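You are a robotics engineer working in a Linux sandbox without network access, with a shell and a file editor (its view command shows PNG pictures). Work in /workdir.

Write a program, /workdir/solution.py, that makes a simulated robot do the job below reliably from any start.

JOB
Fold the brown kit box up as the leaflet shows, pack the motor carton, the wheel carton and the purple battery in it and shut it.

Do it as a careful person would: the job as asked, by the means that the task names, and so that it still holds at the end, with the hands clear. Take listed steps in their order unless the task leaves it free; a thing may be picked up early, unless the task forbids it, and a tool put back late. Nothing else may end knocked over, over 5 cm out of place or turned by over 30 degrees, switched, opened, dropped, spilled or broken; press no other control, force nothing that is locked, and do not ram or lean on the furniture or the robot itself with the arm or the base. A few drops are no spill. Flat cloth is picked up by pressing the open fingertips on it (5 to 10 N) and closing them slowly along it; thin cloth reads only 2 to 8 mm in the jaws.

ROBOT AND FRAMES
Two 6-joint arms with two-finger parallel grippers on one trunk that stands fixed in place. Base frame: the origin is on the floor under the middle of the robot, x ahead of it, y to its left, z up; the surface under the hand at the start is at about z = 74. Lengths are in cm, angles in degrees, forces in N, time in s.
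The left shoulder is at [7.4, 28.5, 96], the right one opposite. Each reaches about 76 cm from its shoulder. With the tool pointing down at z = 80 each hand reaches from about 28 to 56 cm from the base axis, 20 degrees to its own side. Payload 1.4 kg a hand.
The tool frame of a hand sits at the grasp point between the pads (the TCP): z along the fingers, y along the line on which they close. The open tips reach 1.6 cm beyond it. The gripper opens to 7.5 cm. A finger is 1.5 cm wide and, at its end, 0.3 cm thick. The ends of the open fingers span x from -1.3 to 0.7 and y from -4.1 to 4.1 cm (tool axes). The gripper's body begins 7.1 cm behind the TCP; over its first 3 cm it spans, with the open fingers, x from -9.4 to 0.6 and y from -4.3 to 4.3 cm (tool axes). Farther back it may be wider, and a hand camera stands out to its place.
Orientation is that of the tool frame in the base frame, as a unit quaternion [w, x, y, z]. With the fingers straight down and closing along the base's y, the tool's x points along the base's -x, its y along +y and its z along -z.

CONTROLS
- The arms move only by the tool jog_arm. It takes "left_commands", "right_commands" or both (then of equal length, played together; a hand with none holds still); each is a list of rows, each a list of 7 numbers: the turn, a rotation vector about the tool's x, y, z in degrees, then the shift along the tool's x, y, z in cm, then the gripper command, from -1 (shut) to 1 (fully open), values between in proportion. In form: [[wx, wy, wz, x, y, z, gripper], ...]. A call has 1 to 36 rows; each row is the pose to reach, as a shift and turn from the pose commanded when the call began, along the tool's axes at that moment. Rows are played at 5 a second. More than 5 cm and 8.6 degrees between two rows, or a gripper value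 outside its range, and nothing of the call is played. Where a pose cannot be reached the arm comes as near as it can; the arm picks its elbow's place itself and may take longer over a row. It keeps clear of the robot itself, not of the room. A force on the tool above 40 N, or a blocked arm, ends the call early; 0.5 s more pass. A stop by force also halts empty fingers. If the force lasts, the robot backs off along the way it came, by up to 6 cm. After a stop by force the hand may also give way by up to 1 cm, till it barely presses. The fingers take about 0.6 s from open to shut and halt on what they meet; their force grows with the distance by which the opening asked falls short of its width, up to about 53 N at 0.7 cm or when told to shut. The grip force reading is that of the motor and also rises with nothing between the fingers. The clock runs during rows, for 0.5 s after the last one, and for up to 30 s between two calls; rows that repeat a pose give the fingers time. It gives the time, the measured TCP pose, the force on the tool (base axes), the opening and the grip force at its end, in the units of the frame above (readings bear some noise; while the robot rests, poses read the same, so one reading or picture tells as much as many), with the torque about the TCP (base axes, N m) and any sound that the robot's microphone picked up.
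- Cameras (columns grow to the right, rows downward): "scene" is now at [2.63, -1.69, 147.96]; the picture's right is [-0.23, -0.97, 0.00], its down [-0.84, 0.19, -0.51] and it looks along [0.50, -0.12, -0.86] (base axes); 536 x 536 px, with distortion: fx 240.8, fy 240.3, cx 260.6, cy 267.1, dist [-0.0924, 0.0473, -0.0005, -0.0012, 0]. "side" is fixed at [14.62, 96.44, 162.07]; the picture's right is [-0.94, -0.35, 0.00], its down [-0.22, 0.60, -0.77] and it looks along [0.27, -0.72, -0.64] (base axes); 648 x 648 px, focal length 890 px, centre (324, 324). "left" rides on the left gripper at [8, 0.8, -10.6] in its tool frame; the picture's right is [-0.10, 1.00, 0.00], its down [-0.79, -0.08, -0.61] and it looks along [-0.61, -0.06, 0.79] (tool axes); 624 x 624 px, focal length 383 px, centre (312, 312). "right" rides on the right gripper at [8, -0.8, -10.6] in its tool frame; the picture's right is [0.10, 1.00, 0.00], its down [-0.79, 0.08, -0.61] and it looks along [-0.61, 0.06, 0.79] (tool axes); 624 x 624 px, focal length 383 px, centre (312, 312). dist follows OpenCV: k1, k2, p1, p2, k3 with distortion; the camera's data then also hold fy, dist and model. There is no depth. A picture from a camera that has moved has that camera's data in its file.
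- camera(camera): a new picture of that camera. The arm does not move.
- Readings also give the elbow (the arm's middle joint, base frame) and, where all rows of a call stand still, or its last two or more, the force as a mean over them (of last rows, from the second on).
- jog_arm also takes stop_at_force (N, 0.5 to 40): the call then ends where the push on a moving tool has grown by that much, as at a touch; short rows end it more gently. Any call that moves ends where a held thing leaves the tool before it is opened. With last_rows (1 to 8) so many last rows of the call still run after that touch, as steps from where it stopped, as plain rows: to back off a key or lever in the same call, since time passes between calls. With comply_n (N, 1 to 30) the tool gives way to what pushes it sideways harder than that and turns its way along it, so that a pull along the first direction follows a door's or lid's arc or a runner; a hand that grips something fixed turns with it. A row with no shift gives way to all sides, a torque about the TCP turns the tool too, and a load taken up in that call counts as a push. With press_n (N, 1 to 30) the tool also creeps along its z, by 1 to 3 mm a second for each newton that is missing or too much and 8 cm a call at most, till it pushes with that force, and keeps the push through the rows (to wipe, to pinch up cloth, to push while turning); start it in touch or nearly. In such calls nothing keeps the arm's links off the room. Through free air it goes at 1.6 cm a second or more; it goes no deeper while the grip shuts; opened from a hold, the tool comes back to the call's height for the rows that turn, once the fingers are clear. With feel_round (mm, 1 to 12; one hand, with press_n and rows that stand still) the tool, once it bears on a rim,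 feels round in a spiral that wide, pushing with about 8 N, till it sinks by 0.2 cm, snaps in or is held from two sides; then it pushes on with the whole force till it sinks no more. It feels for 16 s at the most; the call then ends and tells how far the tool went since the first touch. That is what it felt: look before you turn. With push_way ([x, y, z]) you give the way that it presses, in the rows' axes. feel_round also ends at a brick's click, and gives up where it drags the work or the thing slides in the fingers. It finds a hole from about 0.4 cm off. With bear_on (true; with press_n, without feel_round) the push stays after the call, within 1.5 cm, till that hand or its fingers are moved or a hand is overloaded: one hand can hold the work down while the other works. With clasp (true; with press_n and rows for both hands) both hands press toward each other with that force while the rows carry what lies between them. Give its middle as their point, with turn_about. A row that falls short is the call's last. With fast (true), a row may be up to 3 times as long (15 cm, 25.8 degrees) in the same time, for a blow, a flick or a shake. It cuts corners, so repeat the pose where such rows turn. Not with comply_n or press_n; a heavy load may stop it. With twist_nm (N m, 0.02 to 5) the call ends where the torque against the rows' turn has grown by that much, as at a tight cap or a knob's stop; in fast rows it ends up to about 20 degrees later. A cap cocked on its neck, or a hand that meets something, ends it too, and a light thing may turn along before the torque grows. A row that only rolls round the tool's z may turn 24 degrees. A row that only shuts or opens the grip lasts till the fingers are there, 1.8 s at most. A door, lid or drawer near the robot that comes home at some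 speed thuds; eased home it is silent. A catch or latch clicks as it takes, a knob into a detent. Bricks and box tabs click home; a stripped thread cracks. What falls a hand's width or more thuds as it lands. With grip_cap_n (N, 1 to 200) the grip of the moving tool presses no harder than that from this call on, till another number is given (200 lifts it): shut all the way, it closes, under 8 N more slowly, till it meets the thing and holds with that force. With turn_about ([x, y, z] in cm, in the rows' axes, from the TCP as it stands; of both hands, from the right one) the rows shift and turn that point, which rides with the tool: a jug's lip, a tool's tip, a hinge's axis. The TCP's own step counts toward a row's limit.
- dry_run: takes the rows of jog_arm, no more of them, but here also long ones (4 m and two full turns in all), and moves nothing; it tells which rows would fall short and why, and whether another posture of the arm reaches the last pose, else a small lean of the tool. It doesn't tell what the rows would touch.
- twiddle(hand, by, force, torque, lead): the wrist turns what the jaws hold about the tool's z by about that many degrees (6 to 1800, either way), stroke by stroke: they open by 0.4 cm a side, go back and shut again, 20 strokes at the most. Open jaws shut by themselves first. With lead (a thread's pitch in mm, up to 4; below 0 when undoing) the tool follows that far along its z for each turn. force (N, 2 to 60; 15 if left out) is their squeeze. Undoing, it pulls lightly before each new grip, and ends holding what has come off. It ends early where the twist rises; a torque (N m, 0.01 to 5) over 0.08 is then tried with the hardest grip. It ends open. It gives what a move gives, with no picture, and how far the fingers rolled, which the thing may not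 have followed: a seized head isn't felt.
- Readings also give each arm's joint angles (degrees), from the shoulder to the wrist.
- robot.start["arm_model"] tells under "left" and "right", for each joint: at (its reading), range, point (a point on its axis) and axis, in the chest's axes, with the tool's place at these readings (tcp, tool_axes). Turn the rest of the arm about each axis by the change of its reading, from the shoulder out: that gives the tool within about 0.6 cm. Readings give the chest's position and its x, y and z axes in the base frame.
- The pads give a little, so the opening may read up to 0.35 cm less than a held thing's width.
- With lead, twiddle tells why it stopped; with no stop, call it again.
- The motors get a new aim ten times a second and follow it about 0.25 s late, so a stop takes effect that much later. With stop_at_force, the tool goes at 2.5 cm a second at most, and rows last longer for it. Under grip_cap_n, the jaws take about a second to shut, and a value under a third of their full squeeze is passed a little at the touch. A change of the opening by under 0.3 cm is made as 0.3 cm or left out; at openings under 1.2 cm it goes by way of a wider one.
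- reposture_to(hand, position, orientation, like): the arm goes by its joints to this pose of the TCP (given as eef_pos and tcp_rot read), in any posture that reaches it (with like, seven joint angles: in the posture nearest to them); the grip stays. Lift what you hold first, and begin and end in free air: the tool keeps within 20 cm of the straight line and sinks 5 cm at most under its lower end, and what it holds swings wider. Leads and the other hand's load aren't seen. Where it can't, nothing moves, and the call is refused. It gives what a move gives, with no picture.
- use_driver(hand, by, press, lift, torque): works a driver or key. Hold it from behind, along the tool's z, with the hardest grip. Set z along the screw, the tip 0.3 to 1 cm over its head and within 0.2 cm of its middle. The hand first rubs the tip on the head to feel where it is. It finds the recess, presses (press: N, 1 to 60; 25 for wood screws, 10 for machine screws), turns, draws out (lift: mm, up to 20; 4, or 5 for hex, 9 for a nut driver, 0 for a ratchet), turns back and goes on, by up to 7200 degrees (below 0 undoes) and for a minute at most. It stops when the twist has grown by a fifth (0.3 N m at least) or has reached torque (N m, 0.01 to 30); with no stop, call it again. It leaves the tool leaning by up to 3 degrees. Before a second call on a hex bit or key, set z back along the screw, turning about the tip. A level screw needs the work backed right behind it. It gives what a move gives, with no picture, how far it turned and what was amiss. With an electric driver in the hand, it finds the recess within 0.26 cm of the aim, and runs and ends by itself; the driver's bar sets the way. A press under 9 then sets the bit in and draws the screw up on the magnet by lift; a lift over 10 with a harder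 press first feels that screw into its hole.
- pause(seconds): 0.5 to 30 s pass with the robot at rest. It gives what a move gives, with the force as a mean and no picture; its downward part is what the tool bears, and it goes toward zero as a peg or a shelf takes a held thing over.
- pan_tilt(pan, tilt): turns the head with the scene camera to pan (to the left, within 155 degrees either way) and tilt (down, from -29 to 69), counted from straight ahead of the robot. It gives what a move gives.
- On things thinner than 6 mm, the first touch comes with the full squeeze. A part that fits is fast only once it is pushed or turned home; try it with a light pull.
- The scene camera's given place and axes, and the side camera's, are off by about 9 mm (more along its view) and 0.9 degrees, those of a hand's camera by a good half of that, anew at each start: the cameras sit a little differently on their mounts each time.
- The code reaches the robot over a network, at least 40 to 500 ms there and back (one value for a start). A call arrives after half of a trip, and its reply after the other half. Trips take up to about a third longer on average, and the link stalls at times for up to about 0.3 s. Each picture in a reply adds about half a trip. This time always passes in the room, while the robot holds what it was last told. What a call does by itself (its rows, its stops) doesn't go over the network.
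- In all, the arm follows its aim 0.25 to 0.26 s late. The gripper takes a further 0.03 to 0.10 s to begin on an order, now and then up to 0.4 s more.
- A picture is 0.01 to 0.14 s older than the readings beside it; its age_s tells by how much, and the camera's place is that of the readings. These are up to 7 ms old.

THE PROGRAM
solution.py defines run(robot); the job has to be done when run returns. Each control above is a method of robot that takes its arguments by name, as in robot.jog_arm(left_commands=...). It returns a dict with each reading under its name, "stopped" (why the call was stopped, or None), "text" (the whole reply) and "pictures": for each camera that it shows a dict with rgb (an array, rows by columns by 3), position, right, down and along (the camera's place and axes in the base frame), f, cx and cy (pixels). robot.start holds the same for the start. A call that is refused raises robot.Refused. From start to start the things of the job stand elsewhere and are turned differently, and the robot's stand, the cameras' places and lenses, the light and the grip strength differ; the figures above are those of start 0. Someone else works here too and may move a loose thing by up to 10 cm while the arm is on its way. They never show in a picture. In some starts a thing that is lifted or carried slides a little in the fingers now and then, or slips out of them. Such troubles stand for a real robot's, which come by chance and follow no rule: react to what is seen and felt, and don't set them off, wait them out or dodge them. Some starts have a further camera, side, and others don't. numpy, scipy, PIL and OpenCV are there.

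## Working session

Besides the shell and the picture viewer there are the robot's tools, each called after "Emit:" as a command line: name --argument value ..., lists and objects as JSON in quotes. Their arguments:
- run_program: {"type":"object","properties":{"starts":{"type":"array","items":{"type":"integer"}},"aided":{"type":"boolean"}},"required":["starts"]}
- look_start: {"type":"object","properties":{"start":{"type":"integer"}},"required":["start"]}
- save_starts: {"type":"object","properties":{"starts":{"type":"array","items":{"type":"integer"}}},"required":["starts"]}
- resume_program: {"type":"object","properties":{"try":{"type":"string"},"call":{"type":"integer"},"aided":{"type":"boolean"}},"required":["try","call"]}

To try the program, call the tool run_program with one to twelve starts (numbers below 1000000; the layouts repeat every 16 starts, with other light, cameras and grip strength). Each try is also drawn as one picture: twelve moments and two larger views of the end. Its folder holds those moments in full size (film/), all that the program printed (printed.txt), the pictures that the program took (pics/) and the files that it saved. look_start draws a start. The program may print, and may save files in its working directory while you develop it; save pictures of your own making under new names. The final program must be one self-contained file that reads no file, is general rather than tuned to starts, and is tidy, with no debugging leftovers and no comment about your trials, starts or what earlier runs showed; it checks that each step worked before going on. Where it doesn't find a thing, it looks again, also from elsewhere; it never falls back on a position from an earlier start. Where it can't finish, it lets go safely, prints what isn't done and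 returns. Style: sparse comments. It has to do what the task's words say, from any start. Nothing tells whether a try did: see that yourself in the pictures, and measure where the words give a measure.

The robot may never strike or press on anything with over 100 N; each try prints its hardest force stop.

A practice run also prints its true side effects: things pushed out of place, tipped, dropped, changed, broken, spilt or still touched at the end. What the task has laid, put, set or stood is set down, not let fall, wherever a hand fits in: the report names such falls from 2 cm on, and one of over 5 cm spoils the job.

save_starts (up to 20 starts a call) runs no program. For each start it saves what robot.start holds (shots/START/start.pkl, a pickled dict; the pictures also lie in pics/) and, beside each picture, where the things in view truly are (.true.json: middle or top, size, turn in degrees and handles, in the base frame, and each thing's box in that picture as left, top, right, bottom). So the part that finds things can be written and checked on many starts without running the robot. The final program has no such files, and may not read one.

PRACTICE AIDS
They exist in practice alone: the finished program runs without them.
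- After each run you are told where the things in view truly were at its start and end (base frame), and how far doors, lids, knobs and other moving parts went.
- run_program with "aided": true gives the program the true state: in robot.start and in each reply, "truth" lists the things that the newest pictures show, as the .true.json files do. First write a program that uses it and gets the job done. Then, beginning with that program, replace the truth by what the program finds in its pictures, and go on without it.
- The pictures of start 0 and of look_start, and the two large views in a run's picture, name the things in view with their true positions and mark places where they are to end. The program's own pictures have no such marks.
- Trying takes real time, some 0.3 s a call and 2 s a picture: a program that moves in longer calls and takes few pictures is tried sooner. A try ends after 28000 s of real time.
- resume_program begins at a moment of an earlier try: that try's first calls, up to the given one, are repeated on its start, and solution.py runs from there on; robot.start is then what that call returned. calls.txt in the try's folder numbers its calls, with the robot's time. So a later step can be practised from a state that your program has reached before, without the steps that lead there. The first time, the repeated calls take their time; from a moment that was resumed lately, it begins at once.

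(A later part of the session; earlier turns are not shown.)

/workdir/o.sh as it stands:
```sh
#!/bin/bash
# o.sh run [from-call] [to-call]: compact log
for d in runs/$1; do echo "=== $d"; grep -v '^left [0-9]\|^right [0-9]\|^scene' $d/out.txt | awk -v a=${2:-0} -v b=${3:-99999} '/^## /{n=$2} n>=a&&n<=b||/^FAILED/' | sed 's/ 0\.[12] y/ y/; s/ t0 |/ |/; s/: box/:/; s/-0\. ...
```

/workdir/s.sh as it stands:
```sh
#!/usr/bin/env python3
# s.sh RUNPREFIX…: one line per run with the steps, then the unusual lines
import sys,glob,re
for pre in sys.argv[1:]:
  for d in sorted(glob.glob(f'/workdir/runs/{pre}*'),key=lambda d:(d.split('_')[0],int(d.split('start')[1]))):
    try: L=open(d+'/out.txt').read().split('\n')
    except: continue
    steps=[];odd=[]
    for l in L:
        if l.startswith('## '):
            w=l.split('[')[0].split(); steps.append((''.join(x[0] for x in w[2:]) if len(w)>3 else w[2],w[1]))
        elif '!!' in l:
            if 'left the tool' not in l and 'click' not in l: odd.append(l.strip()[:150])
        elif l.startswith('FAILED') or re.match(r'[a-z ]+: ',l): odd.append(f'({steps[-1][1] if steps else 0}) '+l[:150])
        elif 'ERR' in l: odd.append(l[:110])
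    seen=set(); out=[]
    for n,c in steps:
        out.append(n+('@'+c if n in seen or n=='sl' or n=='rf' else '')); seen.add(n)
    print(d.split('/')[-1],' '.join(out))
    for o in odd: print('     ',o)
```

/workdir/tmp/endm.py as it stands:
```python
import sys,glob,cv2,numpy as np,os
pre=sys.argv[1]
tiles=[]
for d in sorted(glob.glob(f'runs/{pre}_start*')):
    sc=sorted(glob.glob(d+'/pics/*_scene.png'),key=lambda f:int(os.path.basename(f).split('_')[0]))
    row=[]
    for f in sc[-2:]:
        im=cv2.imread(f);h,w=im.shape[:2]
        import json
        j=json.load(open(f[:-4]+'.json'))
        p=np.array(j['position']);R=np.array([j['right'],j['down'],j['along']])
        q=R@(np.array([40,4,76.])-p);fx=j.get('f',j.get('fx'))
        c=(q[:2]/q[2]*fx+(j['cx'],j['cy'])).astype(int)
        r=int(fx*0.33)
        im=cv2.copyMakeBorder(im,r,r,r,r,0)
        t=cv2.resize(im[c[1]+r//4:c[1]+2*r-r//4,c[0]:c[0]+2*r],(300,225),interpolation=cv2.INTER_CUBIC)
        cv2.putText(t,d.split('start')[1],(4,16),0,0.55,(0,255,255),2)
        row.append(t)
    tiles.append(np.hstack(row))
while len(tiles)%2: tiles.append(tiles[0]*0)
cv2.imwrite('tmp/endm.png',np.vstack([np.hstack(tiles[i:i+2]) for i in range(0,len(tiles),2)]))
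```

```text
truly, at the end (base frame, cm): brown kit box middle [40.0, 7.8, 74.1], turned -2.0 degrees; motor carton middle [43.7, 8.5, 75.8], turned -93.0 degrees; brown kit box inside top [40.0, 8.0, 74.3], turned -2.0 degrees; wheel carton middle [36.8, 11.6, 75.5], turned -93.0 degrees; purple battery middle [36.5, 4.4, 75.1], turned -93.0 degrees; brown kit box wall top middle [39.7, -0.5, 79.0], turned to 80.9 degrees (shut 90.0, open 0.0); brown kit box left front ear middle [33.5, -0.2, 76.6], turned to 89.6 degrees (shut 90.0, open 0.0); brown kit box front wall middle [39.7, -0.8, 76.6], turned to 89.5 degrees (shut 90.0, open 0.0); brown kit box inner wall middle [39.7, -0.1, 76.7], turned to 98.1 degrees (shut 90.0, open 0.0); brown kit box lid flap middle [39.7, 0.3, 76.4], turned to 85.3 degrees (shut 90.0, open 0.0); brown kit box left back ear middle [33.9, 16.4, 76.6], turned to 89.7 degrees (shut 90.0, open 0.0); brown kit box back wall middle [40.4, 16.6, 76.6], turned to 87.5 degrees (shut 90.0, open 0.0); brown kit box lid middle [40.1, 8.5, 78.7], turned to 94.5 degrees (shut 90.0, open 0.0); brown kit box right front ear middle [45.9, -0.7, 76.6], turned to 89.6 degrees (shut 90.0, open 0.0); brown kit box left side middle [30.9, 8.2, 76.6], turned to 89.6 degrees (shut 90.0, open 0.0); brown kit box left lid wing middle [31.5, 8.6, 76.8], turned to 93.5 degrees (shut 90.0, open 0.0)
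truly, parts that move: brown kit box left side turns from 90 (shut) to 0 (open) degrees: 0 at the start, 0 to 147.6 on the way, 89.6 at the end; brown kit box back wall turns from 90 (shut) to 0 (open) degrees: -0 at the start, -3.3 to 90.6 on the way, 87.5 at the end; brown kit box front wall turns from 90 (shut) to 0 (open) degrees: -0 at the start, -0.1 to 90.5 on the way, 89.5 at the end; brown kit box right side turns from 90 (shut) to 0 (open) degrees: 0 at the start, 0 to 150.5 on the way, 89.6 at the end; brown kit box wall top turns from 90 (shut) to 0 (open) degrees: -0 at the start, -0 to 97.8 on the way, 80.9 at the end; brown kit box left back ear turns from 90 (shut) to 0 (open) degrees: 0 at the start, -27.8 to 170.3 on the way, 89.7 at the end; brown kit box left front ear turns from 90 (shut) to 0 (open) degrees: -0 at the start, -27.8 to 172 on the way, 89.6 at the end; brown kit box inner wall turns from 90 (shut) to 0 (open) degrees: 0 at the start, 0 to 110.6 on the way, 98.1 at the end

start 1061: the program ran to its end; ended at 1267 s after 529 calls; force stops 1, the hardest at 40 N; side effects: none; picture: runs/176_start1061/film.png
truly, at the start (base frame, cm): brown kit box middle [51.5, 9.0, 74.1], turned 26.0 degrees; motor carton middle [52.6, -17.8, 75.9], turned 80.0 degrees; brown kit box inside top [51.4, 9.2, 74.3], turned 26.0 degrees; wheel carton middle [59.9, -19.4, 75.6], turned 80.0 degrees; purple battery middle [67.3, -21.0, 75.2], turned 75.0 degrees; brown kit box left back ear middle [36.3, 13.9, 74.1], turned to 0.0 degrees (shut 90.0, open 0.0); brown kit box left side middle [41.0, 4.0, 74.1], turned to 0.0 degrees (shut 90.0, open 0.0); brown kit box left lid wing middle [32.4, 24.2, 74.1], turned to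 0.0 degrees (shut 90.0, open 0.0); brown kit box back wall middle [46.7, 19.0, 74.1], turned to -0.0 degrees (shut 90.0, open 0.0); brown kit box left front ear middle [45.9, -6.1, 74.1], turned to -0.0 degrees (shut 90.0, open 0.0); brown kit box lid middle [42.1, 28.5, 74.1], turned to 0.0 degrees (shut 90.0, open 0.0); brown kit box front wall middle [56.3, -1.0, 74.1], turned to -0.0 degrees (shut 90.0, open 0.0); brown kit box wall top middle [57.5, -3.5, 74.1], turned to -0.0 degrees (shut 90.0, open 0.0); brown kit box right back ear middle [57.1, 23.9, 74.1], turned to 0.0 degrees (shut 90.0, open 0.0); brown kit box inner wall middle [58.6, -5.9, 74.1], turned to 0.0 degrees (shut 90.0, open 0.0); brown kit box lid flap middle [37.7, 37.6, 74.1], turned to 0.0 degrees (shut 90.0, open 0.0)
truly, at the end (base frame, cm): brown kit box middle [42.7, 9.0, 74.1], turned 2.0 degrees; motor carton middle [45.9, 9.3, 75.8], turned 92.0 degrees; brown kit box inside top [42.7, 9.1, 74.3], turned 2.0 degrees; wheel carton middle [38.8, 12.2, 75.5], turned -178.0 degrees; purple battery middle [39.0, 6.8, 75.1], turned 92.0 degrees; brown kit box wall top middle [43.0, 0.6, 79.0], turned to 81.3 degrees (shut 90.0, open 0.0); brown kit box left front ear middle [36.7, 0.4, 76.6], turned to 89.6 degrees (shut 90.0, open 0.0); brown kit box lid flap middle [43.0, 1.4, 77.2], turned to 87.7 degrees (shut 90.0, open 0.0); brown kit box front wall middle [43.0, 0.3, 76.6], turned to 89.5 degrees (shut 90.0, open 0.0); brown kit box inner wall middle [43.0, 1.0, 76.7], turned to 97.7 degrees (shut 90.0, open 0.0); brown kit box left back ear middle [35.9, 17.0, 76.6], turned to 89.8 degrees (shut 90.0, open 0.0); brown kit box back wall middle [42.3, 17.7, 76.6], turned to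 87.4 degrees (shut 90.0, open 0.0); brown kit box lid middle [42.6, 9.7, 79.1], turned to 91.9 degrees (shut 90.0, open 0.0); brown kit box left lid wing middle [34.1, 9.0, 77.2], turned to 94.6 degrees (shut 90.0, open 0.0); brown kit box left side middle [33.5, 8.6, 76.6], turned to 89.6 degrees (shut 90.0, open 0.0); brown kit box right front ear middle [49.2, 0.8, 76.6], turned to 89.6 degrees (shut 90.0, open 0.0)
truly, parts that move: brown kit box left back ear turns from 90 (shut) to 0 (open) degrees: 0 at the start, -28.4 to 170.4 on the way, 89.8 at the end; brown kit box left side turns from 90 (shut) to 0 (open) degrees: 0 at the start, 0 to 148.2 on the way, 89.6 at the end; brown kit box left lid wing turns from 90 (shut) to 0 (open) degrees: 0 at the start, 0 to 170.8 on the way, 94.6 at the end; brown kit box back wall turns from 90 (shut) to 0 (open) degrees: -0 at the start, -1.8 to 90.6 on the way, 87.4 at the end; brown kit box left front ear turns from 90 (shut) to 0 (open) degrees: -0 at the start, -27.9 to 169.7 on the way, 89.6 at the end; brown kit box lid turns from 90 (shut) to 0 (open) degrees: 0 at the start, -2 to 92.7 on the way, 91.9 at the end; brown kit box front wall turns from 90 (shut) to 0 (open) degrees: -0 at the start, -0.1 to 90.6 on the way, 89.5 at the end; brown kit box wall top turns from 90 (shut) to 0 (open) degrees: -0 at the start, -0 to 98 on the way, 81.3 at the end

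start 1062: the program ran to its end; ended at 1263 s after 498 calls; force stops 0; side effects: none; picture: runs/176_start1062/film.png
truly, at the start (base frame, cm): brown kit box middle [48.2, 13.8, 74.1], turned 9.0 degrees; motor carton middle [59.6, -24.6, 75.9], turned -139.0 degrees; brown kit box inside top [48.1, 13.9, 74.3], turned 9.0 degrees; wheel carton middle [55.0, -18.7, 75.6], turned -139.0 degrees; purple battery middle [50.3, -12.9, 75.2], turned -144.0 degrees; brown kit box left side middle [36.7, 12.0, 74.1], turned to 0.0 degrees (shut 90.0, open 0.0); brown kit box left back ear middle [35.1, 22.9, 74.1], turned to 0.0 degrees (shut 90.0, open 0.0); brown kit box left front ear middle [38.4, 0.9, 74.1], turned to -0.0 degrees (shut 90.0, open 0.0); brown kit box back wall middle [46.5, 24.7, 74.1], turned to -0.0 degrees (shut 90.0, open 0.0); brown kit box front wall middle [49.8, 2.8, 74.1], turned to -0.0 degrees (shut 90.0, open 0.0); brown kit box left lid wing middle [34.4, 33.9, 74.1], turned to 0.0 degrees (shut 90.0, open 0.0); brown kit box wall top middle [50.2, 0.1, 74.1], turned to -0.0 degrees (shut 90.0, open 0.0); brown kit box inner wall middle [50.6, -2.6, 74.1], turned to 0.0 degrees (shut 90.0, open 0.0); brown kit box lid middle [44.9, 35.1, 74.1], turned to 0.0 degrees (shut 90.0, open 0.0); brown kit box right side middle [59.6, 15.5, 74.1], turned to 0.0 degrees (shut 90.0, open 0.0); brown kit box right back ear middle [57.9, 26.4, 74.1], turned to 0.0 degrees (shut 90.0, open 0.0)
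truly, at the end (base frame, cm): brown kit box middle [42.2, 8.4, 74.1], turned 0.0 degrees; motor carton middle [45.2, 8.6, 75.8], turned -90.0 degrees; brown kit box inside top [42.2, 8.5, 74.3], turned 0.0 degrees; wheel carton middle [38.3, 12.0, 75.5], turned -89.0 degrees; purple battery middle [38.4, 5.3, 75.1], turned -90.0 degrees; brown kit box wall top middle [42.2, 0.0, 79.0], turned to 81.8 degrees (shut 90.0, open 0.0); brown kit box left front ear middle [36.0, 0.0, 76.6], turned to 89.6 degrees (shut 90.0, open 0.0); brown kit box lid flap middle [42.2, 0.8, 77.1], turned to 87.3 degrees (shut 90.0, open 0.0); brown kit box front wall middle [42.2, -0.3, 76.6], turned to 89.5 degrees (shut 90.0, open 0.0); brown kit box inner wall middle [42.2, 0.4, 76.7], turned to 97.2 degrees (shut 90.0, open 0.0); brown kit box left back ear middle [35.8, 16.7, 76.6], turned to 89.8 degrees (shut 90.0, open 0.0); brown kit box back wall middle [42.2, 17.1, 76.6], turned to 87.4 degrees (shut 90.0, open 0.0); brown kit box lid middle [42.2, 9.1, 79.0], turned to 92.3 degrees (shut 90.0, open 0.0); brown kit box left lid wing middle [33.7, 8.8, 77.1], turned to 95.4 degrees (shut 90.0, open 0.0); brown kit box right front ear middle [48.4, 0.0, 76.6], turned to 89.6 degrees (shut 90.0, open 0.0); brown kit box left side middle [33.0, 8.4, 76.6], turned to 89.6 degrees (shut 90.0, open 0.0)
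truly, parts that move: brown kit box left side turns from 90 (shut) to 0 (open) degrees: 0 at the start, -0.1 to 148.9 on the way, 89.6 at the end; brown kit box left back ear turns from 90 (shut) to 0 (open) degrees: 0 at the start, -31.7 to 170.3 on the way, 89.8 at the end; brown kit box left front ear turns from 90 (shut) to 0 (open) degrees: -0 at the start, -31.1 to 170.8 on the way, 89.6 at the end; brown kit box back wall turns from 90 (shut) to 0 (open) degrees: -0 at the start, -3.4 to 90.6 on the way, 87.4 at the end; brown kit box front wall turns from 90 (shut) to 0 (open) degrees: -0 at the start, -0.1 to 90.6 on the way, 89.5 at the end; brown kit box left lid wing turns from 90 (shut) to 0 (open) degrees: 0 at the start, 0 to 172 on the way, 95.4 at the end; brown kit box wall top turns from 90 (shut) to 0 (open) degrees: -0 at the start, -0 to 97.8 on the way, 81.8 at the end; brown kit box inner wall turns from 90 (shut) to 0 (open) degrees: 0 at the start, 0 to 108.9 on the way, 97.2 at the end

start 1064: the program ran to its end; ended at 1148 s after 503 calls; force stops 0; side effects: none; picture: runs/176_start1064/film.png
truly, at the start (base frame, cm): brown kit box middle [34.3, 9.9, 74.1], turned 4.0 degrees; motor carton middle [51.2, -14.2, 75.9], turned -49.0 degrees; brown kit box inside top [34.3, 10.0, 74.3], turned 4.0 degrees; wheel carton middle [45.4, -18.9, 75.6], turned -49.0 degrees; purple battery middle [39.5, -23.6, 75.2], turned -54.0 degrees; blue parts tray middle [45.4, -18.9, 74.6], turned -51.0 degrees; brown kit box left side middle [22.7, 9.1, 74.1], turned to 0.0 degrees (shut 90.0, open 0.0); brown kit box inner wall middle [35.3, -6.6, 74.1], turned to 0.0 degrees (shut 90.0, open 0.0); brown kit box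 left back ear middle [22.0, 20.1, 74.1], turned to 0.0 degrees (shut 90.0, open 0.0); brown kit box left front ear middle [23.5, -2.1, 74.1], turned to -0.0 degrees (shut 90.0, open 0.0); brown kit box back wall middle [33.6, 20.9, 74.1], turned to -0.0 degrees (shut 90.0, open 0.0); brown kit box wall top middle [35.2, -3.9, 74.1], turned to -0.0 degrees (shut 90.0, open 0.0); brown kit box front wall middle [35.0, -1.2, 74.1], turned to -0.0 degrees (shut 90.0, open 0.0); brown kit box right side middle [45.8, 10.6, 74.1], turned to 0.0 degrees (shut 90.0, open 0.0); brown kit box left lid wing middle [22.3, 31.1, 74.1], turned to 0.0 degrees (shut 90.0, open 0.0); brown kit box right back ear middle [45.1, 21.6, 74.1], turned to 0.0 degrees (shut 90.0, open 0.0)
truly, at the end (base frame, cm): brown kit box middle [37.8, 10.3, 74.1], turned -1.0 degrees; motor carton middle [41.6, 10.8, 75.8], turned 89.0 degrees; brown kit box inside top [37.8, 10.5, 74.3], turned -1.0 degrees; wheel carton middle [34.2, 13.4, 75.5], turned -1.0 degrees; purple battery middle [34.3, 7.0, 75.1], turned 89.0 degrees; brown kit box wall top middle [37.7, 2.0, 79.0], turned to 80.8 degrees (shut 90.0, open 0.0); brown kit box left front ear middle [31.4, 2.1, 76.6], turned to 89.6 degrees (shut 90.0, open 0.0); brown kit box lid flap middle [37.7, 2.8, 77.1], turned to 87.4 degrees (shut 90.0, open 0.0); brown kit box front wall middle [37.7, 1.6, 76.6], turned to 89.5 degrees (shut 90.0, open 0.0); brown kit box inner wall middle [37.7, 2.3, 76.7], turned to 98.3 degrees (shut 90.0, open 0.0); brown kit box left back ear middle [31.5, 18.8, 76.6], turned to 89.4 degrees (shut 90.0, open 0.0); brown kit box back wall middle [37.9, 19.1, 76.6], turned to 87.3 degrees (shut 90.0, open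 0.0); brown kit box lid middle [37.8, 11.0, 79.0], turned to 92.2 degrees (shut 90.0, open 0.0); brown kit box left lid wing middle [29.2, 10.8, 77.2], turned to 94.3 degrees (shut 90.0, open 0.0); brown kit box right front ear middle [43.9, 1.9, 76.6], turned to 89.6 degrees (shut 90.0, open 0.0); brown kit box left side middle [28.6, 10.5, 76.6], turned to 89.6 degrees (shut 90.0, open 0.0)
truly, parts that move: brown kit box left side turns from 90 (shut) to 0 (open) degrees: 0 at the start, 0 to 148.5 on the way, 89.6 at the end; brown kit box inner wall turns from 90 (shut) to 0 (open) degrees: 0 at the start, 0 to 110.1 on the way, 98.3 at the end; brown kit box left back ear turns from 90 (shut) to 0 (open) degrees: 0 at the start, -29.8 to 169.1 on the way, 89.4 at the end; brown kit box left front ear turns from 90 (shut) to 0 (open) degrees: -0 at the start, -29.2 to 169.9 on the way, 89.6 at the end; brown kit box back wall turns from 90 (shut) to 0 (open) degrees: -0 at the start, -0.3 to 90.5 on the way, 87.3 at the end; brown kit box wall top turns from 90 (shut) to 0 (open) degrees: -0 at the start, -0 to 98.3 on the way, 80.8 at the end; brown kit box front wall turns from 90 (shut) to 0 (open) degrees: -0 at the start, -0.1 to 90.6 on the way, 89.5 at the end; brown kit box right side turns from 90 (shut) to 0 (open) degrees: 0 at the start, 0 to 149 on the way, 89.6 at the end

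start 1065: the program ran to its end; ended at 1118 s after 464 calls; force stops 0; side effects: none; picture: runs/176_start1065/film.png
truly, at the start (base frame, cm): brown kit box middle [32.0, 17.7, 74.1], turned 15.0 degrees; motor carton middle [36.7, -10.0, 75.9], turned 21.0 degrees; brown kit box inside top [31.9, 17.9, 74.3], turned 15.0 degrees; wheel carton middle [39.2, -17.1, 75.6], turned 21.0 degrees; purple battery middle [41.8, -24.1, 75.2], turned 16.0 degrees; blue parts tray middle [39.2, -17.1, 74.6], turned 19.0 degrees; brown kit box front wall middle [34.8, 7.0, 74.1], turned to -0.0 degrees (shut 90.0, open 0.0); brown kit box left side middle [20.8, 14.7, 74.1], turned to 0.0 degrees (shut 90.0, open 0.0); brown kit box wall top middle [35.5, 4.4, 74.1], turned to -0.0 degrees (shut 90.0, open 0.0); brown kit box inner wall middle [36.2, 1.8, 74.1], turned to 0.0 degrees (shut 90.0, open 0.0); brown kit box left front ear middle [23.7, 3.9, 74.1], turned to -0.0 degrees (shut 90.0, open 0.0); brown kit box back wall middle [29.1, 28.4, 74.1], turned to -0.0 degrees (shut 90.0, open 0.0); brown kit box right side middle [43.1, 20.7, 74.1], turned to 0.0 degrees (shut 90.0, open 0.0); brown kit box left back ear middle [18.0, 25.4, 74.1], turned to 0.0 degrees (shut 90.0, open 0.0); brown kit box right front ear middle [46.0, 9.8, 74.1], turned to -0.0 degrees (shut 90.0, open 0.0); brown kit box right back ear middle [40.3, 31.3, 74.1], turned to 0.0 degrees (shut 90.0, open 0.0)
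truly, at the end (base frame, cm): brown kit box middle [38.6, 9.1, 74.1], turned 0.0 degrees; motor carton middle [42.1, 9.1, 75.8], turned 90.0 degrees; brown kit box inside top [38.6, 9.3, 74.3], turned 0.0 degrees; wheel carton middle [34.8, 12.4, 75.5], turned 91.0 degrees; purple battery middle [34.9, 5.8, 75.1], turned 91.0 degrees; brown kit box wall top middle [38.6, 0.7, 79.0], turned to 83.6 degrees (shut 90.0, open 0.0); brown kit box left front ear middle [32.4, 0.7, 76.6], turned to 89.6 degrees (shut 90.0, open 0.0); brown kit box lid flap middle [38.6, 1.6, 77.2], turned to 87.8 degrees (shut 90.0, open 0.0); brown kit box front wall middle [38.6, 0.4, 76.6], turned to 89.4 degrees (shut 90.0, open 0.0); brown kit box inner wall middle [38.6, 1.1, 76.7], turned to 95.5 degrees (shut 90.0, open 0.0); brown kit box left back ear middle [32.1, 17.4, 76.6], turned to 90.1 degrees (shut 90.0, open 0.0); brown kit box back wall middle [38.5, 17.9, 76.6], turned to 87.4 degrees (shut 90.0, open 0.0); brown kit box lid middle [38.6, 9.8, 79.1], turned to 91.7 degrees (shut 90.0, open 0.0); brown kit box left lid wing middle [30.0, 9.4, 77.2], turned to 93.8 degrees (shut 90.0, open 0.0); brown kit box left side middle [29.4, 9.0, 76.6], turned to 89.6 degrees (shut 90.0, open 0.0); brown kit box right front ear middle [44.9, 0.8, 76.6], turned to 89.6 degrees (shut 90.0, open 0.0)
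truly, parts that move: brown kit box front wall turns from 90 (shut) to 0 (open) degrees: -0 at the start, -0.1 to 90.6 on the way, 89.4 at the end; brown kit box left side turns from 90 (shut) to 0 (open) degrees: 0 at the start, 0 to 145.7 on the way, 89.6 at the end; brown kit box wall top turns from 90 (shut) to 0 (open) degrees: -0 at the start, -0 to 97.8 on the way, 83.6 at the end; brown kit box inner wall turns from 90 (shut) to 0 (open) degrees: 0 at the start, 0 to 109.7 on the way, 95.5 at the end; brown kit box left front ear turns from 90 (shut) to 0 (open) degrees: -0 at the start, -22.3 to 167.1 on the way, 89.6 at the end; brown kit box back wall turns from 90 (shut) to 0 (open) degrees: -0 at the start, -3.3 to 90.5 on the way, 87.4 at the end; brown kit box right side turns from 90 (shut) to 0 (open) degrees: 0 at the start, 0 to 149.6 on the way, 89.6 at the end; brown kit box left back ear turns from 90 (shut) to 0 (open) degrees: 0 at the start, -22.6 to 171.5 on the way, 90.1 at the end

start 1069: the program ran to its end; ended at 1225 s after 478 calls; force stops 0; side effects: none; picture: runs/176_start1069/film.png
truly, at the start (base frame, cm): brown kit box middle [31.2, 11.1, 74.1], turned 12.0 degrees; motor carton middle [24.3, -20.2, 75.9], turned 25.0 degrees; brown kit box inside top [31.2, 11.3, 74.3], turned 12.0 degrees; wheel carton middle [27.2, -27.1, 75.6], turned 25.0 degrees; purple battery middle [30.2, -34.0, 75.2], turned 20.0 degrees; brown kit box front wall middle [33.5, 0.3, 74.1], turned to -0.0 degrees (shut 90.0, open 0.0); brown kit box wall top middle [34.1, -2.4, 74.1], turned to -0.0 degrees (shut 90.0, open 0.0); blue parts tray middle [27.2, -27.1, 74.6], turned 23.0 degrees; brown kit box right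 side middle [42.6, 13.5, 74.1], turned to 0.0 degrees (shut 90.0, open 0.0); brown kit box left side middle [19.9, 8.8, 74.1], turned to 0.0 degrees (shut 90.0, open 0.0); brown kit box inner wall middle [34.6, -5.0, 74.1], turned to 0.0 degrees (shut 90.0, open 0.0); brown kit box right front ear middle [44.9, 2.5, 74.1], turned to -0.0 degrees (shut 90.0, open 0.0); brown kit box left front ear middle [22.3, -2.2, 74.1], turned to -0.0 degrees (shut 90.0, open 0.0); brown kit box back wall middle [29.0, 22.0, 74.1], turned to -0.0 degrees (shut 90.0, open 0.0); brown kit box right back ear middle [40.3, 24.3, 74.1], turned to 0.0 degrees (shut 90.0, open 0.0); brown kit box left back ear middle [17.7, 19.5, 74.1], turned to 0.0 degrees (shut 90.0, open 0.0)
truly, at the end (base frame, cm): brown kit box middle [39.5, 8.6, 74.1], turned -3.0 degrees; motor carton middle [42.9, 8.7, 75.8], turned -2.0 degrees; brown kit box inside top [39.5, 8.7, 74.3], turned -3.0 degrees; wheel carton middle [35.5, 12.3, 75.5], turned -3.0 degrees; purple battery middle [35.0, 5.2, 75.1], turned 177.0 degrees; brown kit box wall top middle [39.1, 0.2, 79.0], turned to 81.7 degrees (shut 90.0, open 0.0); brown kit box left front ear middle [32.8, 0.5, 76.6], turned to 89.6 degrees (shut 90.0, open 0.0); brown kit box lid flap middle [39.1, 1.0, 77.3], turned to 87.9 degrees (shut 90.0, open 0.0); brown kit box front wall middle [39.1, -0.1, 76.6], turned to 89.5 degrees (shut 90.0, open 0.0); brown kit box inner wall middle [39.1, 0.6, 76.7], turned to 97.3 degrees (shut 90.0, open 0.0); brown kit box left back ear middle [33.4, 17.2, 76.6], turned to 89.6 degrees (shut 90.0, open 0.0); brown kit box back wall middle [39.9, 17.3, 76.6], turned to 87.3 degrees (shut 90.0, open 0.0);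 brown kit box lid middle [39.5, 9.3, 79.1], turned to 91.5 degrees (shut 90.0, open 0.0); brown kit box right front ear middle [45.3, -0.1, 76.6], turned to 89.6 degrees (shut 90.0, open 0.0); brown kit box left lid wing middle [30.9, 9.3, 77.3], turned to 94.3 degrees (shut 90.0, open 0.0); brown kit box left side middle [30.3, 9.0, 76.6], turned to 89.6 degrees (shut 90.0, open 0.0)
truly, parts that move: brown kit box front wall turns from 90 (shut) to 0 (open) degrees: -0 at the start, -0.7 to 90.6 on the way, 89.5 at the end; brown kit box wall top turns from 90 (shut) to 0 (open) degrees: -0 at the start, -0 to 98.1 on the way, 81.7 at the end; brown kit box right side turns from 90 (shut) to 0 (open) degrees: 0 at the start, 0 to 150.3 on the way, 89.9 at the end; brown kit box left side turns from 90 (shut) to 0 (open) degrees: 0 at the start, 0 to 148.7 on the way, 89.6 at the end; brown kit box inner wall turns from 90 (shut) to 0 (open) degrees: 0 at the start, 0 to 110.1 on the way, 97.3 at the end; brown kit box right front ear turns from 90 (shut) to 0 (open) degrees: -0 at the start, -37.4 to 172 on the way, 89.6 at the end; brown kit box left front ear turns from 90 (shut) to 0 (open) degrees: -0 at the start, -30.2 to 168.5 on the way, 89.6 at the end; brown kit box back wall turns from 90 (shut) to 0 (open) degrees: -0 at the start, -0.1 to 90.5 on the way, 87.3 at the end

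start 1057: the program ran to its end; ended at 1213 s after 468 calls; force stops 0; side effects: none; picture: runs/176_start1057/film.png
truly, at the start (base frame, cm): brown kit box middle [49.5, 17.7, 74.1], turned 6.0 degrees; motor carton middle [58.7, -11.8, 75.9], turned -66.0 degrees; brown kit box inside top [49.5, 17.9, 74.3], turned 6.0 degrees; wheel carton middle [51.8, -14.6, 75.6], turned -66.0 degrees; purple battery middle [44.9, -17.4, 75.2], turned -71.0 degrees; brown kit box left side middle [38.0, 16.6, 74.1], turned to 0.0 degrees (shut 90.0, open 0.0); brown kit box left back ear middle [37.0, 27.5, 74.1], turned to 0.0 degrees (shut 90.0, open 0.0); brown kit box left front ear middle [39.1, 5.4, 74.1], turned to -0.0 degrees (shut 90.0, open 0.0); brown kit box back wall middle [48.5, 28.7, 74.1], turned to -0.0 degrees (shut 90.0, open 0.0); brown kit box front wall middle [50.6, 6.7, 74.1], turned to -0.0 degrees (shut 90.0, open 0.0); blue parts tray middle [51.8, -14.6, 74.6], turned -68.0 degrees; brown kit box left lid wing middle [36.9, 38.5, 74.1], turned to 0.0 degrees (shut 90.0, open 0.0); brown kit box wall top middle [50.9, 3.9, 74.1], turned to -0.0 degrees (shut 90.0, open 0.0); brown kit box inner wall middle [51.2, 1.3, 74.1], turned to 0.0 degrees (shut 90.0, open 0.0); brown kit box lid middle [47.4, 39.2, 74.1], turned to 0.0 degrees (shut 90.0, open 0.0); brown kit box right side middle [61.1, 18.8, 74.1], turned to 0.0 degrees (shut 90.0, open 0.0)
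truly, at the end (base frame, cm): brown kit box middle [40.1, 10.3, 74.1], turned 0.0 degrees; brown kit box inside top [40.1, 10.5, 74.3], turned 0.0 degrees; wheel carton middle [36.6, 13.2, 75.5], turned 1.0 degrees; purple battery middle [36.6, 7.2, 75.1], turned -90.0 degrees; brown kit box wall top middle [40.2, 2.0, 79.0], turned to 81.0 degrees (shut 90.0, open 0.0); brown kit box left front ear middle [33.9, 2.0, 76.6], turned to 89.6 degrees (shut 90.0, open 0.0); brown kit box lid flap middle [40.2, 2.8, 77.3], turned to 87.9 degrees (shut 90.0, open 0.0); brown kit box front wall middle [40.2, 1.7, 76.6], turned to 89.5 degrees (shut 90.0, open 0.0); brown kit box inner wall middle [40.2, 2.4, 76.7], turned to 98.1 degrees (shut 90.0, open 0.0); brown kit box left back ear middle [33.6, 18.6, 76.6], turned to 90.1 degrees (shut 90.0, open 0.0); brown kit box back wall middle [40.1, 19.1, 76.6], turned to 87.4 degrees (shut 90.0, open 0.0); brown kit box lid middle [40.1, 11.1, 79.1], turned to 91.6 degrees (shut 90.0, open 0.0); brown kit box left lid wing middle [31.6, 10.7, 77.2], turned to 95.2 degrees (shut 90.0, open 0.0); brown kit box right front ear middle [46.4, 2.0, 76.6], turned to 89.6 degrees (shut 90.0, open 0.0); brown kit box left side middle [31.0, 10.3, 76.6], turned to 89.6 degrees (shut 90.0, open 0.0); brown kit box right back ear middle [46.6, 18.7, 76.6], turned to 90.1 degrees (shut 90.0, open 0.0)
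truly, parts that move: brown kit box left side turns from 90 (shut) to 0 (open) degrees: 0 at the start, -0.1 to 147.4 on the way, 89.6 at the end; brown kit box left back ear turns from 90 (shut) to 0 (open) degrees: 0 at the start, -27.6 to 169.4 on the way, 90.1 at the end; brown kit box left front ear turns from 90 (shut) to 0 (open) degrees: -0 at the start, -27.2 to 168.6 on the way, 89.6 at the end; brown kit box back wall turns from 90 (shut) to 0 (open) degrees: -0 at the start, -0.2 to 90.6 on the way, 87.4 at the end; brown kit box front wall turns from 90 (shut) to 0 (open) degrees: -0 at the start, -0.1 to 90.6 on the way, 89.5 at the end; brown kit box left lid wing turns from 90 (shut) to 0 (open) degrees: 0 at the start, 0 to 171.9 on the way, 95.2 at the end; brown kit box wall top turns from 90 (shut) to 0 (open) degrees: -0 at the start, -0 to 97.9 on the way, 81 at the end; brown kit box inner wall turns from 90 (shut) to 0 (open) degrees: 0 at the start, 0 to 109.4 on the way, 98.1 at the end
```

```bash
cd /workdir && python3 tmp/endm.py 176; ./s.sh 176 | cut -c1-260; grep -H -E "^[a-z ]+: |stopped" runs/176_*/out.txt | grep -v "^.*edge" | cut -c1-200
```

```text
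176_start1050 sfs rsr bsr sns rsl bsl ffel tow ffer sf rf@209 fbe rb fwl fwr pwl pwr rb@354 ff pmc pwc ppb sl@450
176_start1051 sfs rsr bsr sns rsl bsl ffel ffer sf rf@193 fbe rb fwl fwr pwl pwr rb@339 ff pmc pwc ppb sl@432
176_start1052 drag sfs rsr bsr sns bsr@115 sns@133 rsl bsl ffel ffer sf rf@247 fbe rb fwl fwr pwl pwr rb@393 ff pmc pwc ppb sl@489
176_start1054 sfs rsr bsr tow sns rsl bsl tow@148 ffel ffer sf rf@225 fbe rb fwl fwr pwl pwr rb@371 ff mb pmc pwc ppb pmc@477 sl@490
      !! 479 right hand out of reach, approached as far as the arm can: row 13 (row 13: the arm would meet the other arm; short by 1.0 cm and 3.0 degrees)
      !! 480 right hand out of reach, approached as far as the arm can: row 1 (row 1: the arm would meet the other arm; short by 1.7 cm and 5.0 degrees)
      (477) pack motor carton: a move fell short
176_start1057 sfs rsr bsr sns rsl bsl tow ffel ffer sf rf@210 fbe rb fwl fwr pwl pwr rb@355 ff pmc pwc ppb sl@449
176_start1060 sfs rsr bsr sns rsl bsl tow ffel ffer sf rf@209 fbe rb fwl fwr pwl pwr rb@352 ff pmc pwc pwc@424 ppb sl@463
      (409) pack wheel carton: a finger has come down on something
176_start1061 drag sfs rsr bsr drag@95 bsr@106 tow sns rsl bsl ffel ffer sf rf@254 fbe rb fwl fwr pwl pwr rb@401 ff mb pmc pwc ppb sl@510
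      !! 85 stopped in row 5 (left hand): the force on the tool passed its limit at 40 N (the readings are from after the stop); the commanded pose is now t
      (78) bend side right: stopped in row 5 (left hand): the force on the tool passed its limit at 40 N (the readings are from after the stop); the commanded po
176_start1062 sfs rsr bsr tow sns rsl bsl tow@149 ffel ffer sf rf@228 fbe rb fwl fwr pwl pwr rb@372 ff mb pmc pwc ppb sl@479
176_start1064 drag sfs rsr bsr tow sns rsl bsl tow@154 ffel tow@190 ffer sf rf@248 fbe rb fwl fwr pwl pwr rb@391 ff pmc pwc ppb sl@484
176_start1065 sfs rsr bsr sns rsl bsl tow ffel ffer sf rf@209 fbe rb fwl fwr pwl pwr rb@352 ff pmc pwc ppb sl@445
176_start1069 drag sfs rsr bsr sns rsl bsl ffel ffer sf rf@204 fbe rb fwl fwr pwl pwr rb@343 ff pmc pwc pwc@419 ppb sl@459
      (403) pack wheel carton: the wheel carton is not in the fingers
176_start1135 sfs rsr bsr sns rsl bsl ffel tow ffer sf rf@230 fbe rb fwl fwr pwl pwr rb@376 ff pmc pwc ppb sl@478
runs/176_start1050/out.txt:   !! 214 stopped in row 3 (right hand): the held thing left the tool; the commanded pose is now the measured one
runs/176_start1051/out.txt:   !! 197 stopped in row 23 (right hand): the held thing left the tool; the commanded pose is now the measured one
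runs/176_start1051/out.txt:   !! 206 stopped in row 15 (right hand): the held thing left the tool; the commanded pose is now the measured one
runs/176_start1052/out.txt:   !! 100 stopped in row 10 (left hand): the held thing left the tool; the commanded pose is now the measured one
runs/176_start1052/out.txt:   !! 251 stopped in row 17 (right hand): the held thing left the tool; the commanded pose is now the measured one
runs/176_start1052/out.txt:   !! 253 stopped in row 5 (right hand): the held thing left the tool; the commanded pose is now the measured one
runs/176_start1054/out.txt:   !! 230 stopped in row 4 (right hand): the held thing left the tool; the commanded pose is now the measured one
runs/176_start1054/out.txt:pack motor carton: a move fell short
runs/176_start1057/out.txt:   !! 215 stopped in row 5 (right hand): the held thing left the tool; the commanded pose is now the measured one
runs/176_start1060/out.txt:   !! 213 stopped in row 24 (right hand): the held thing left the tool; the commanded pose is now the measured one
runs/176_start1060/out.txt:   !! 215 stopped in row 4 (right hand): the held thing left the tool; the commanded pose is now the measured one
runs/176_start1060/out.txt:pack wheel carton: a finger has come down on something
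runs/176_start1061/out.txt:   !! 85 stopped in row 5 (left hand): the force on the tool passed its limit at 40 N (the readings are from after the stop); the commanded pose is now the measured one
runs/176_start1061/out.txt:bend side right: stopped in row 5 (left hand): the force on the tool passed its limit at 40 N (the readings are from after the stop); the commanded pose is now the measured 
runs/176_start1061/out.txt:   !! 259 stopped in row 5 (right hand): the held thing left the tool; the commanded pose is now the measured one
runs/176_start1064/out.txt:   !! 253 stopped in row 4 (right hand): the held thing left the tool; the commanded pose is now the measured one
runs/176_start1069/out.txt:pack wheel carton: the wheel carton is not in the fingers
runs/176_start1135/out.txt:   !! 243 stopped in row 14 (right hand): the held thing left the tool; the commanded pose is now the measured one
```

```bash
cd /workdir; ls; ./o.sh 176_start1054 460 495 | cut -c1-220
```

```text
dev
dev_bak_157
dev_bak_170
dev_bak_174
fin.py
final.py
mk.py
mocks.sh
o.sh
pics
runs
s.sh
shots
show.sh
solution.py
start0
tmp
=== runs/176_start1054
## 477 pack motor carton
   !! 479 right hand out of reach: row 13 (row 13: the arm would meet the other arm; short by 1.0 cm and 3.0 degrees)
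   !! 480 right hand out of reach: row 1 (row 1: the arm would meet the other arm; short by 1.7 cm and 5.0 degrees)
pack motor carton: a move fell short
[490 1306s] look q 1.60 at [41.4  7.4 -0.2] moved [-0. -0. -0.] BW 34 FLAP 78 LBE 88 LLW 97 RBE 89 RLW 95
     sight motor carton 0.99 [44.4  7.6] 90 
     sight wheel carton 0.98 [37.2 10.5] 0 
     sight purple battery 0.70 [37.4  4.7] 85 
## 490 shut lid
[495 1334s] up: | l -0.9,5.1,11.3 e -0.9,-0.8,0.3 F 0,-1,-2 g 0/42 | r 1.2,-8.7,4.3 e 0.2,0.2,0.1 F -0,1,0 g 2.1/0
[496 1337s] down: | l -0.8,2.6,8.9 e -0.8,-0.7,0.1 F 1,-3,-5 g 0/43 | r 1.3,-8.8,4.1 e 0.3,0.1,-0.1 F -0,1,1 g 2.1/0
[497 1339s] lean 35 4: | l -0.6,2.4,8.8 e -0.6,-0.5,0.6 F 4,-6,-10 g 0/42 | r 1.4,-9.2,3.7 e 0.4,-0.3,-0.5 F -1,1,3 g 2.1/0
[498 1341s] lean 27 7: | l -0.5,1.9,8.0 e -0.5,-0.7,0.5 F 3,-5,-11 g 0/42 | r 1.1,-9.5,3.7 e 0.1,-0.6,-0.5 F -0,2,-1 g 1.8/0
[499 1343s] lean 19 10: | l -0.7,2.0,6.2 e -0.7,-0.4,-0.7 F -1,-2,-7 g 0/42 | r 0.7,-9.4,3.6 e -0.3,-0.5,-0.6 F -1,1,2 g 1.8/0
[500 1345s] drawn: | l -1.1,2.2,5.4 e -1.1,-0.1,-1.2 F -0,1,-2 g 0/42 | r 0,-10.1,7.3 e 0.1,-0.1,-0.1 F -1,-0,2 g 1.8/0
[501 1347s] pressed: | l -1.0,1.9,5.4 e -1.0,-0.2,-0.1 F 3,-2,-16 g 0/43 | r 0,-10.2,7.3 e 0,-0.2,-0.1 F -1,-0,2 g 1.8/0
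[509 1360s] look q 1.84 at [41.5  7.4 -0.1] moved [0.1 0.  0.2] BW 89 LID 91 FLAP 120 LBE 88 LLW 88 RBE 85 RLW 81
peak MB 272 cpu 117
```

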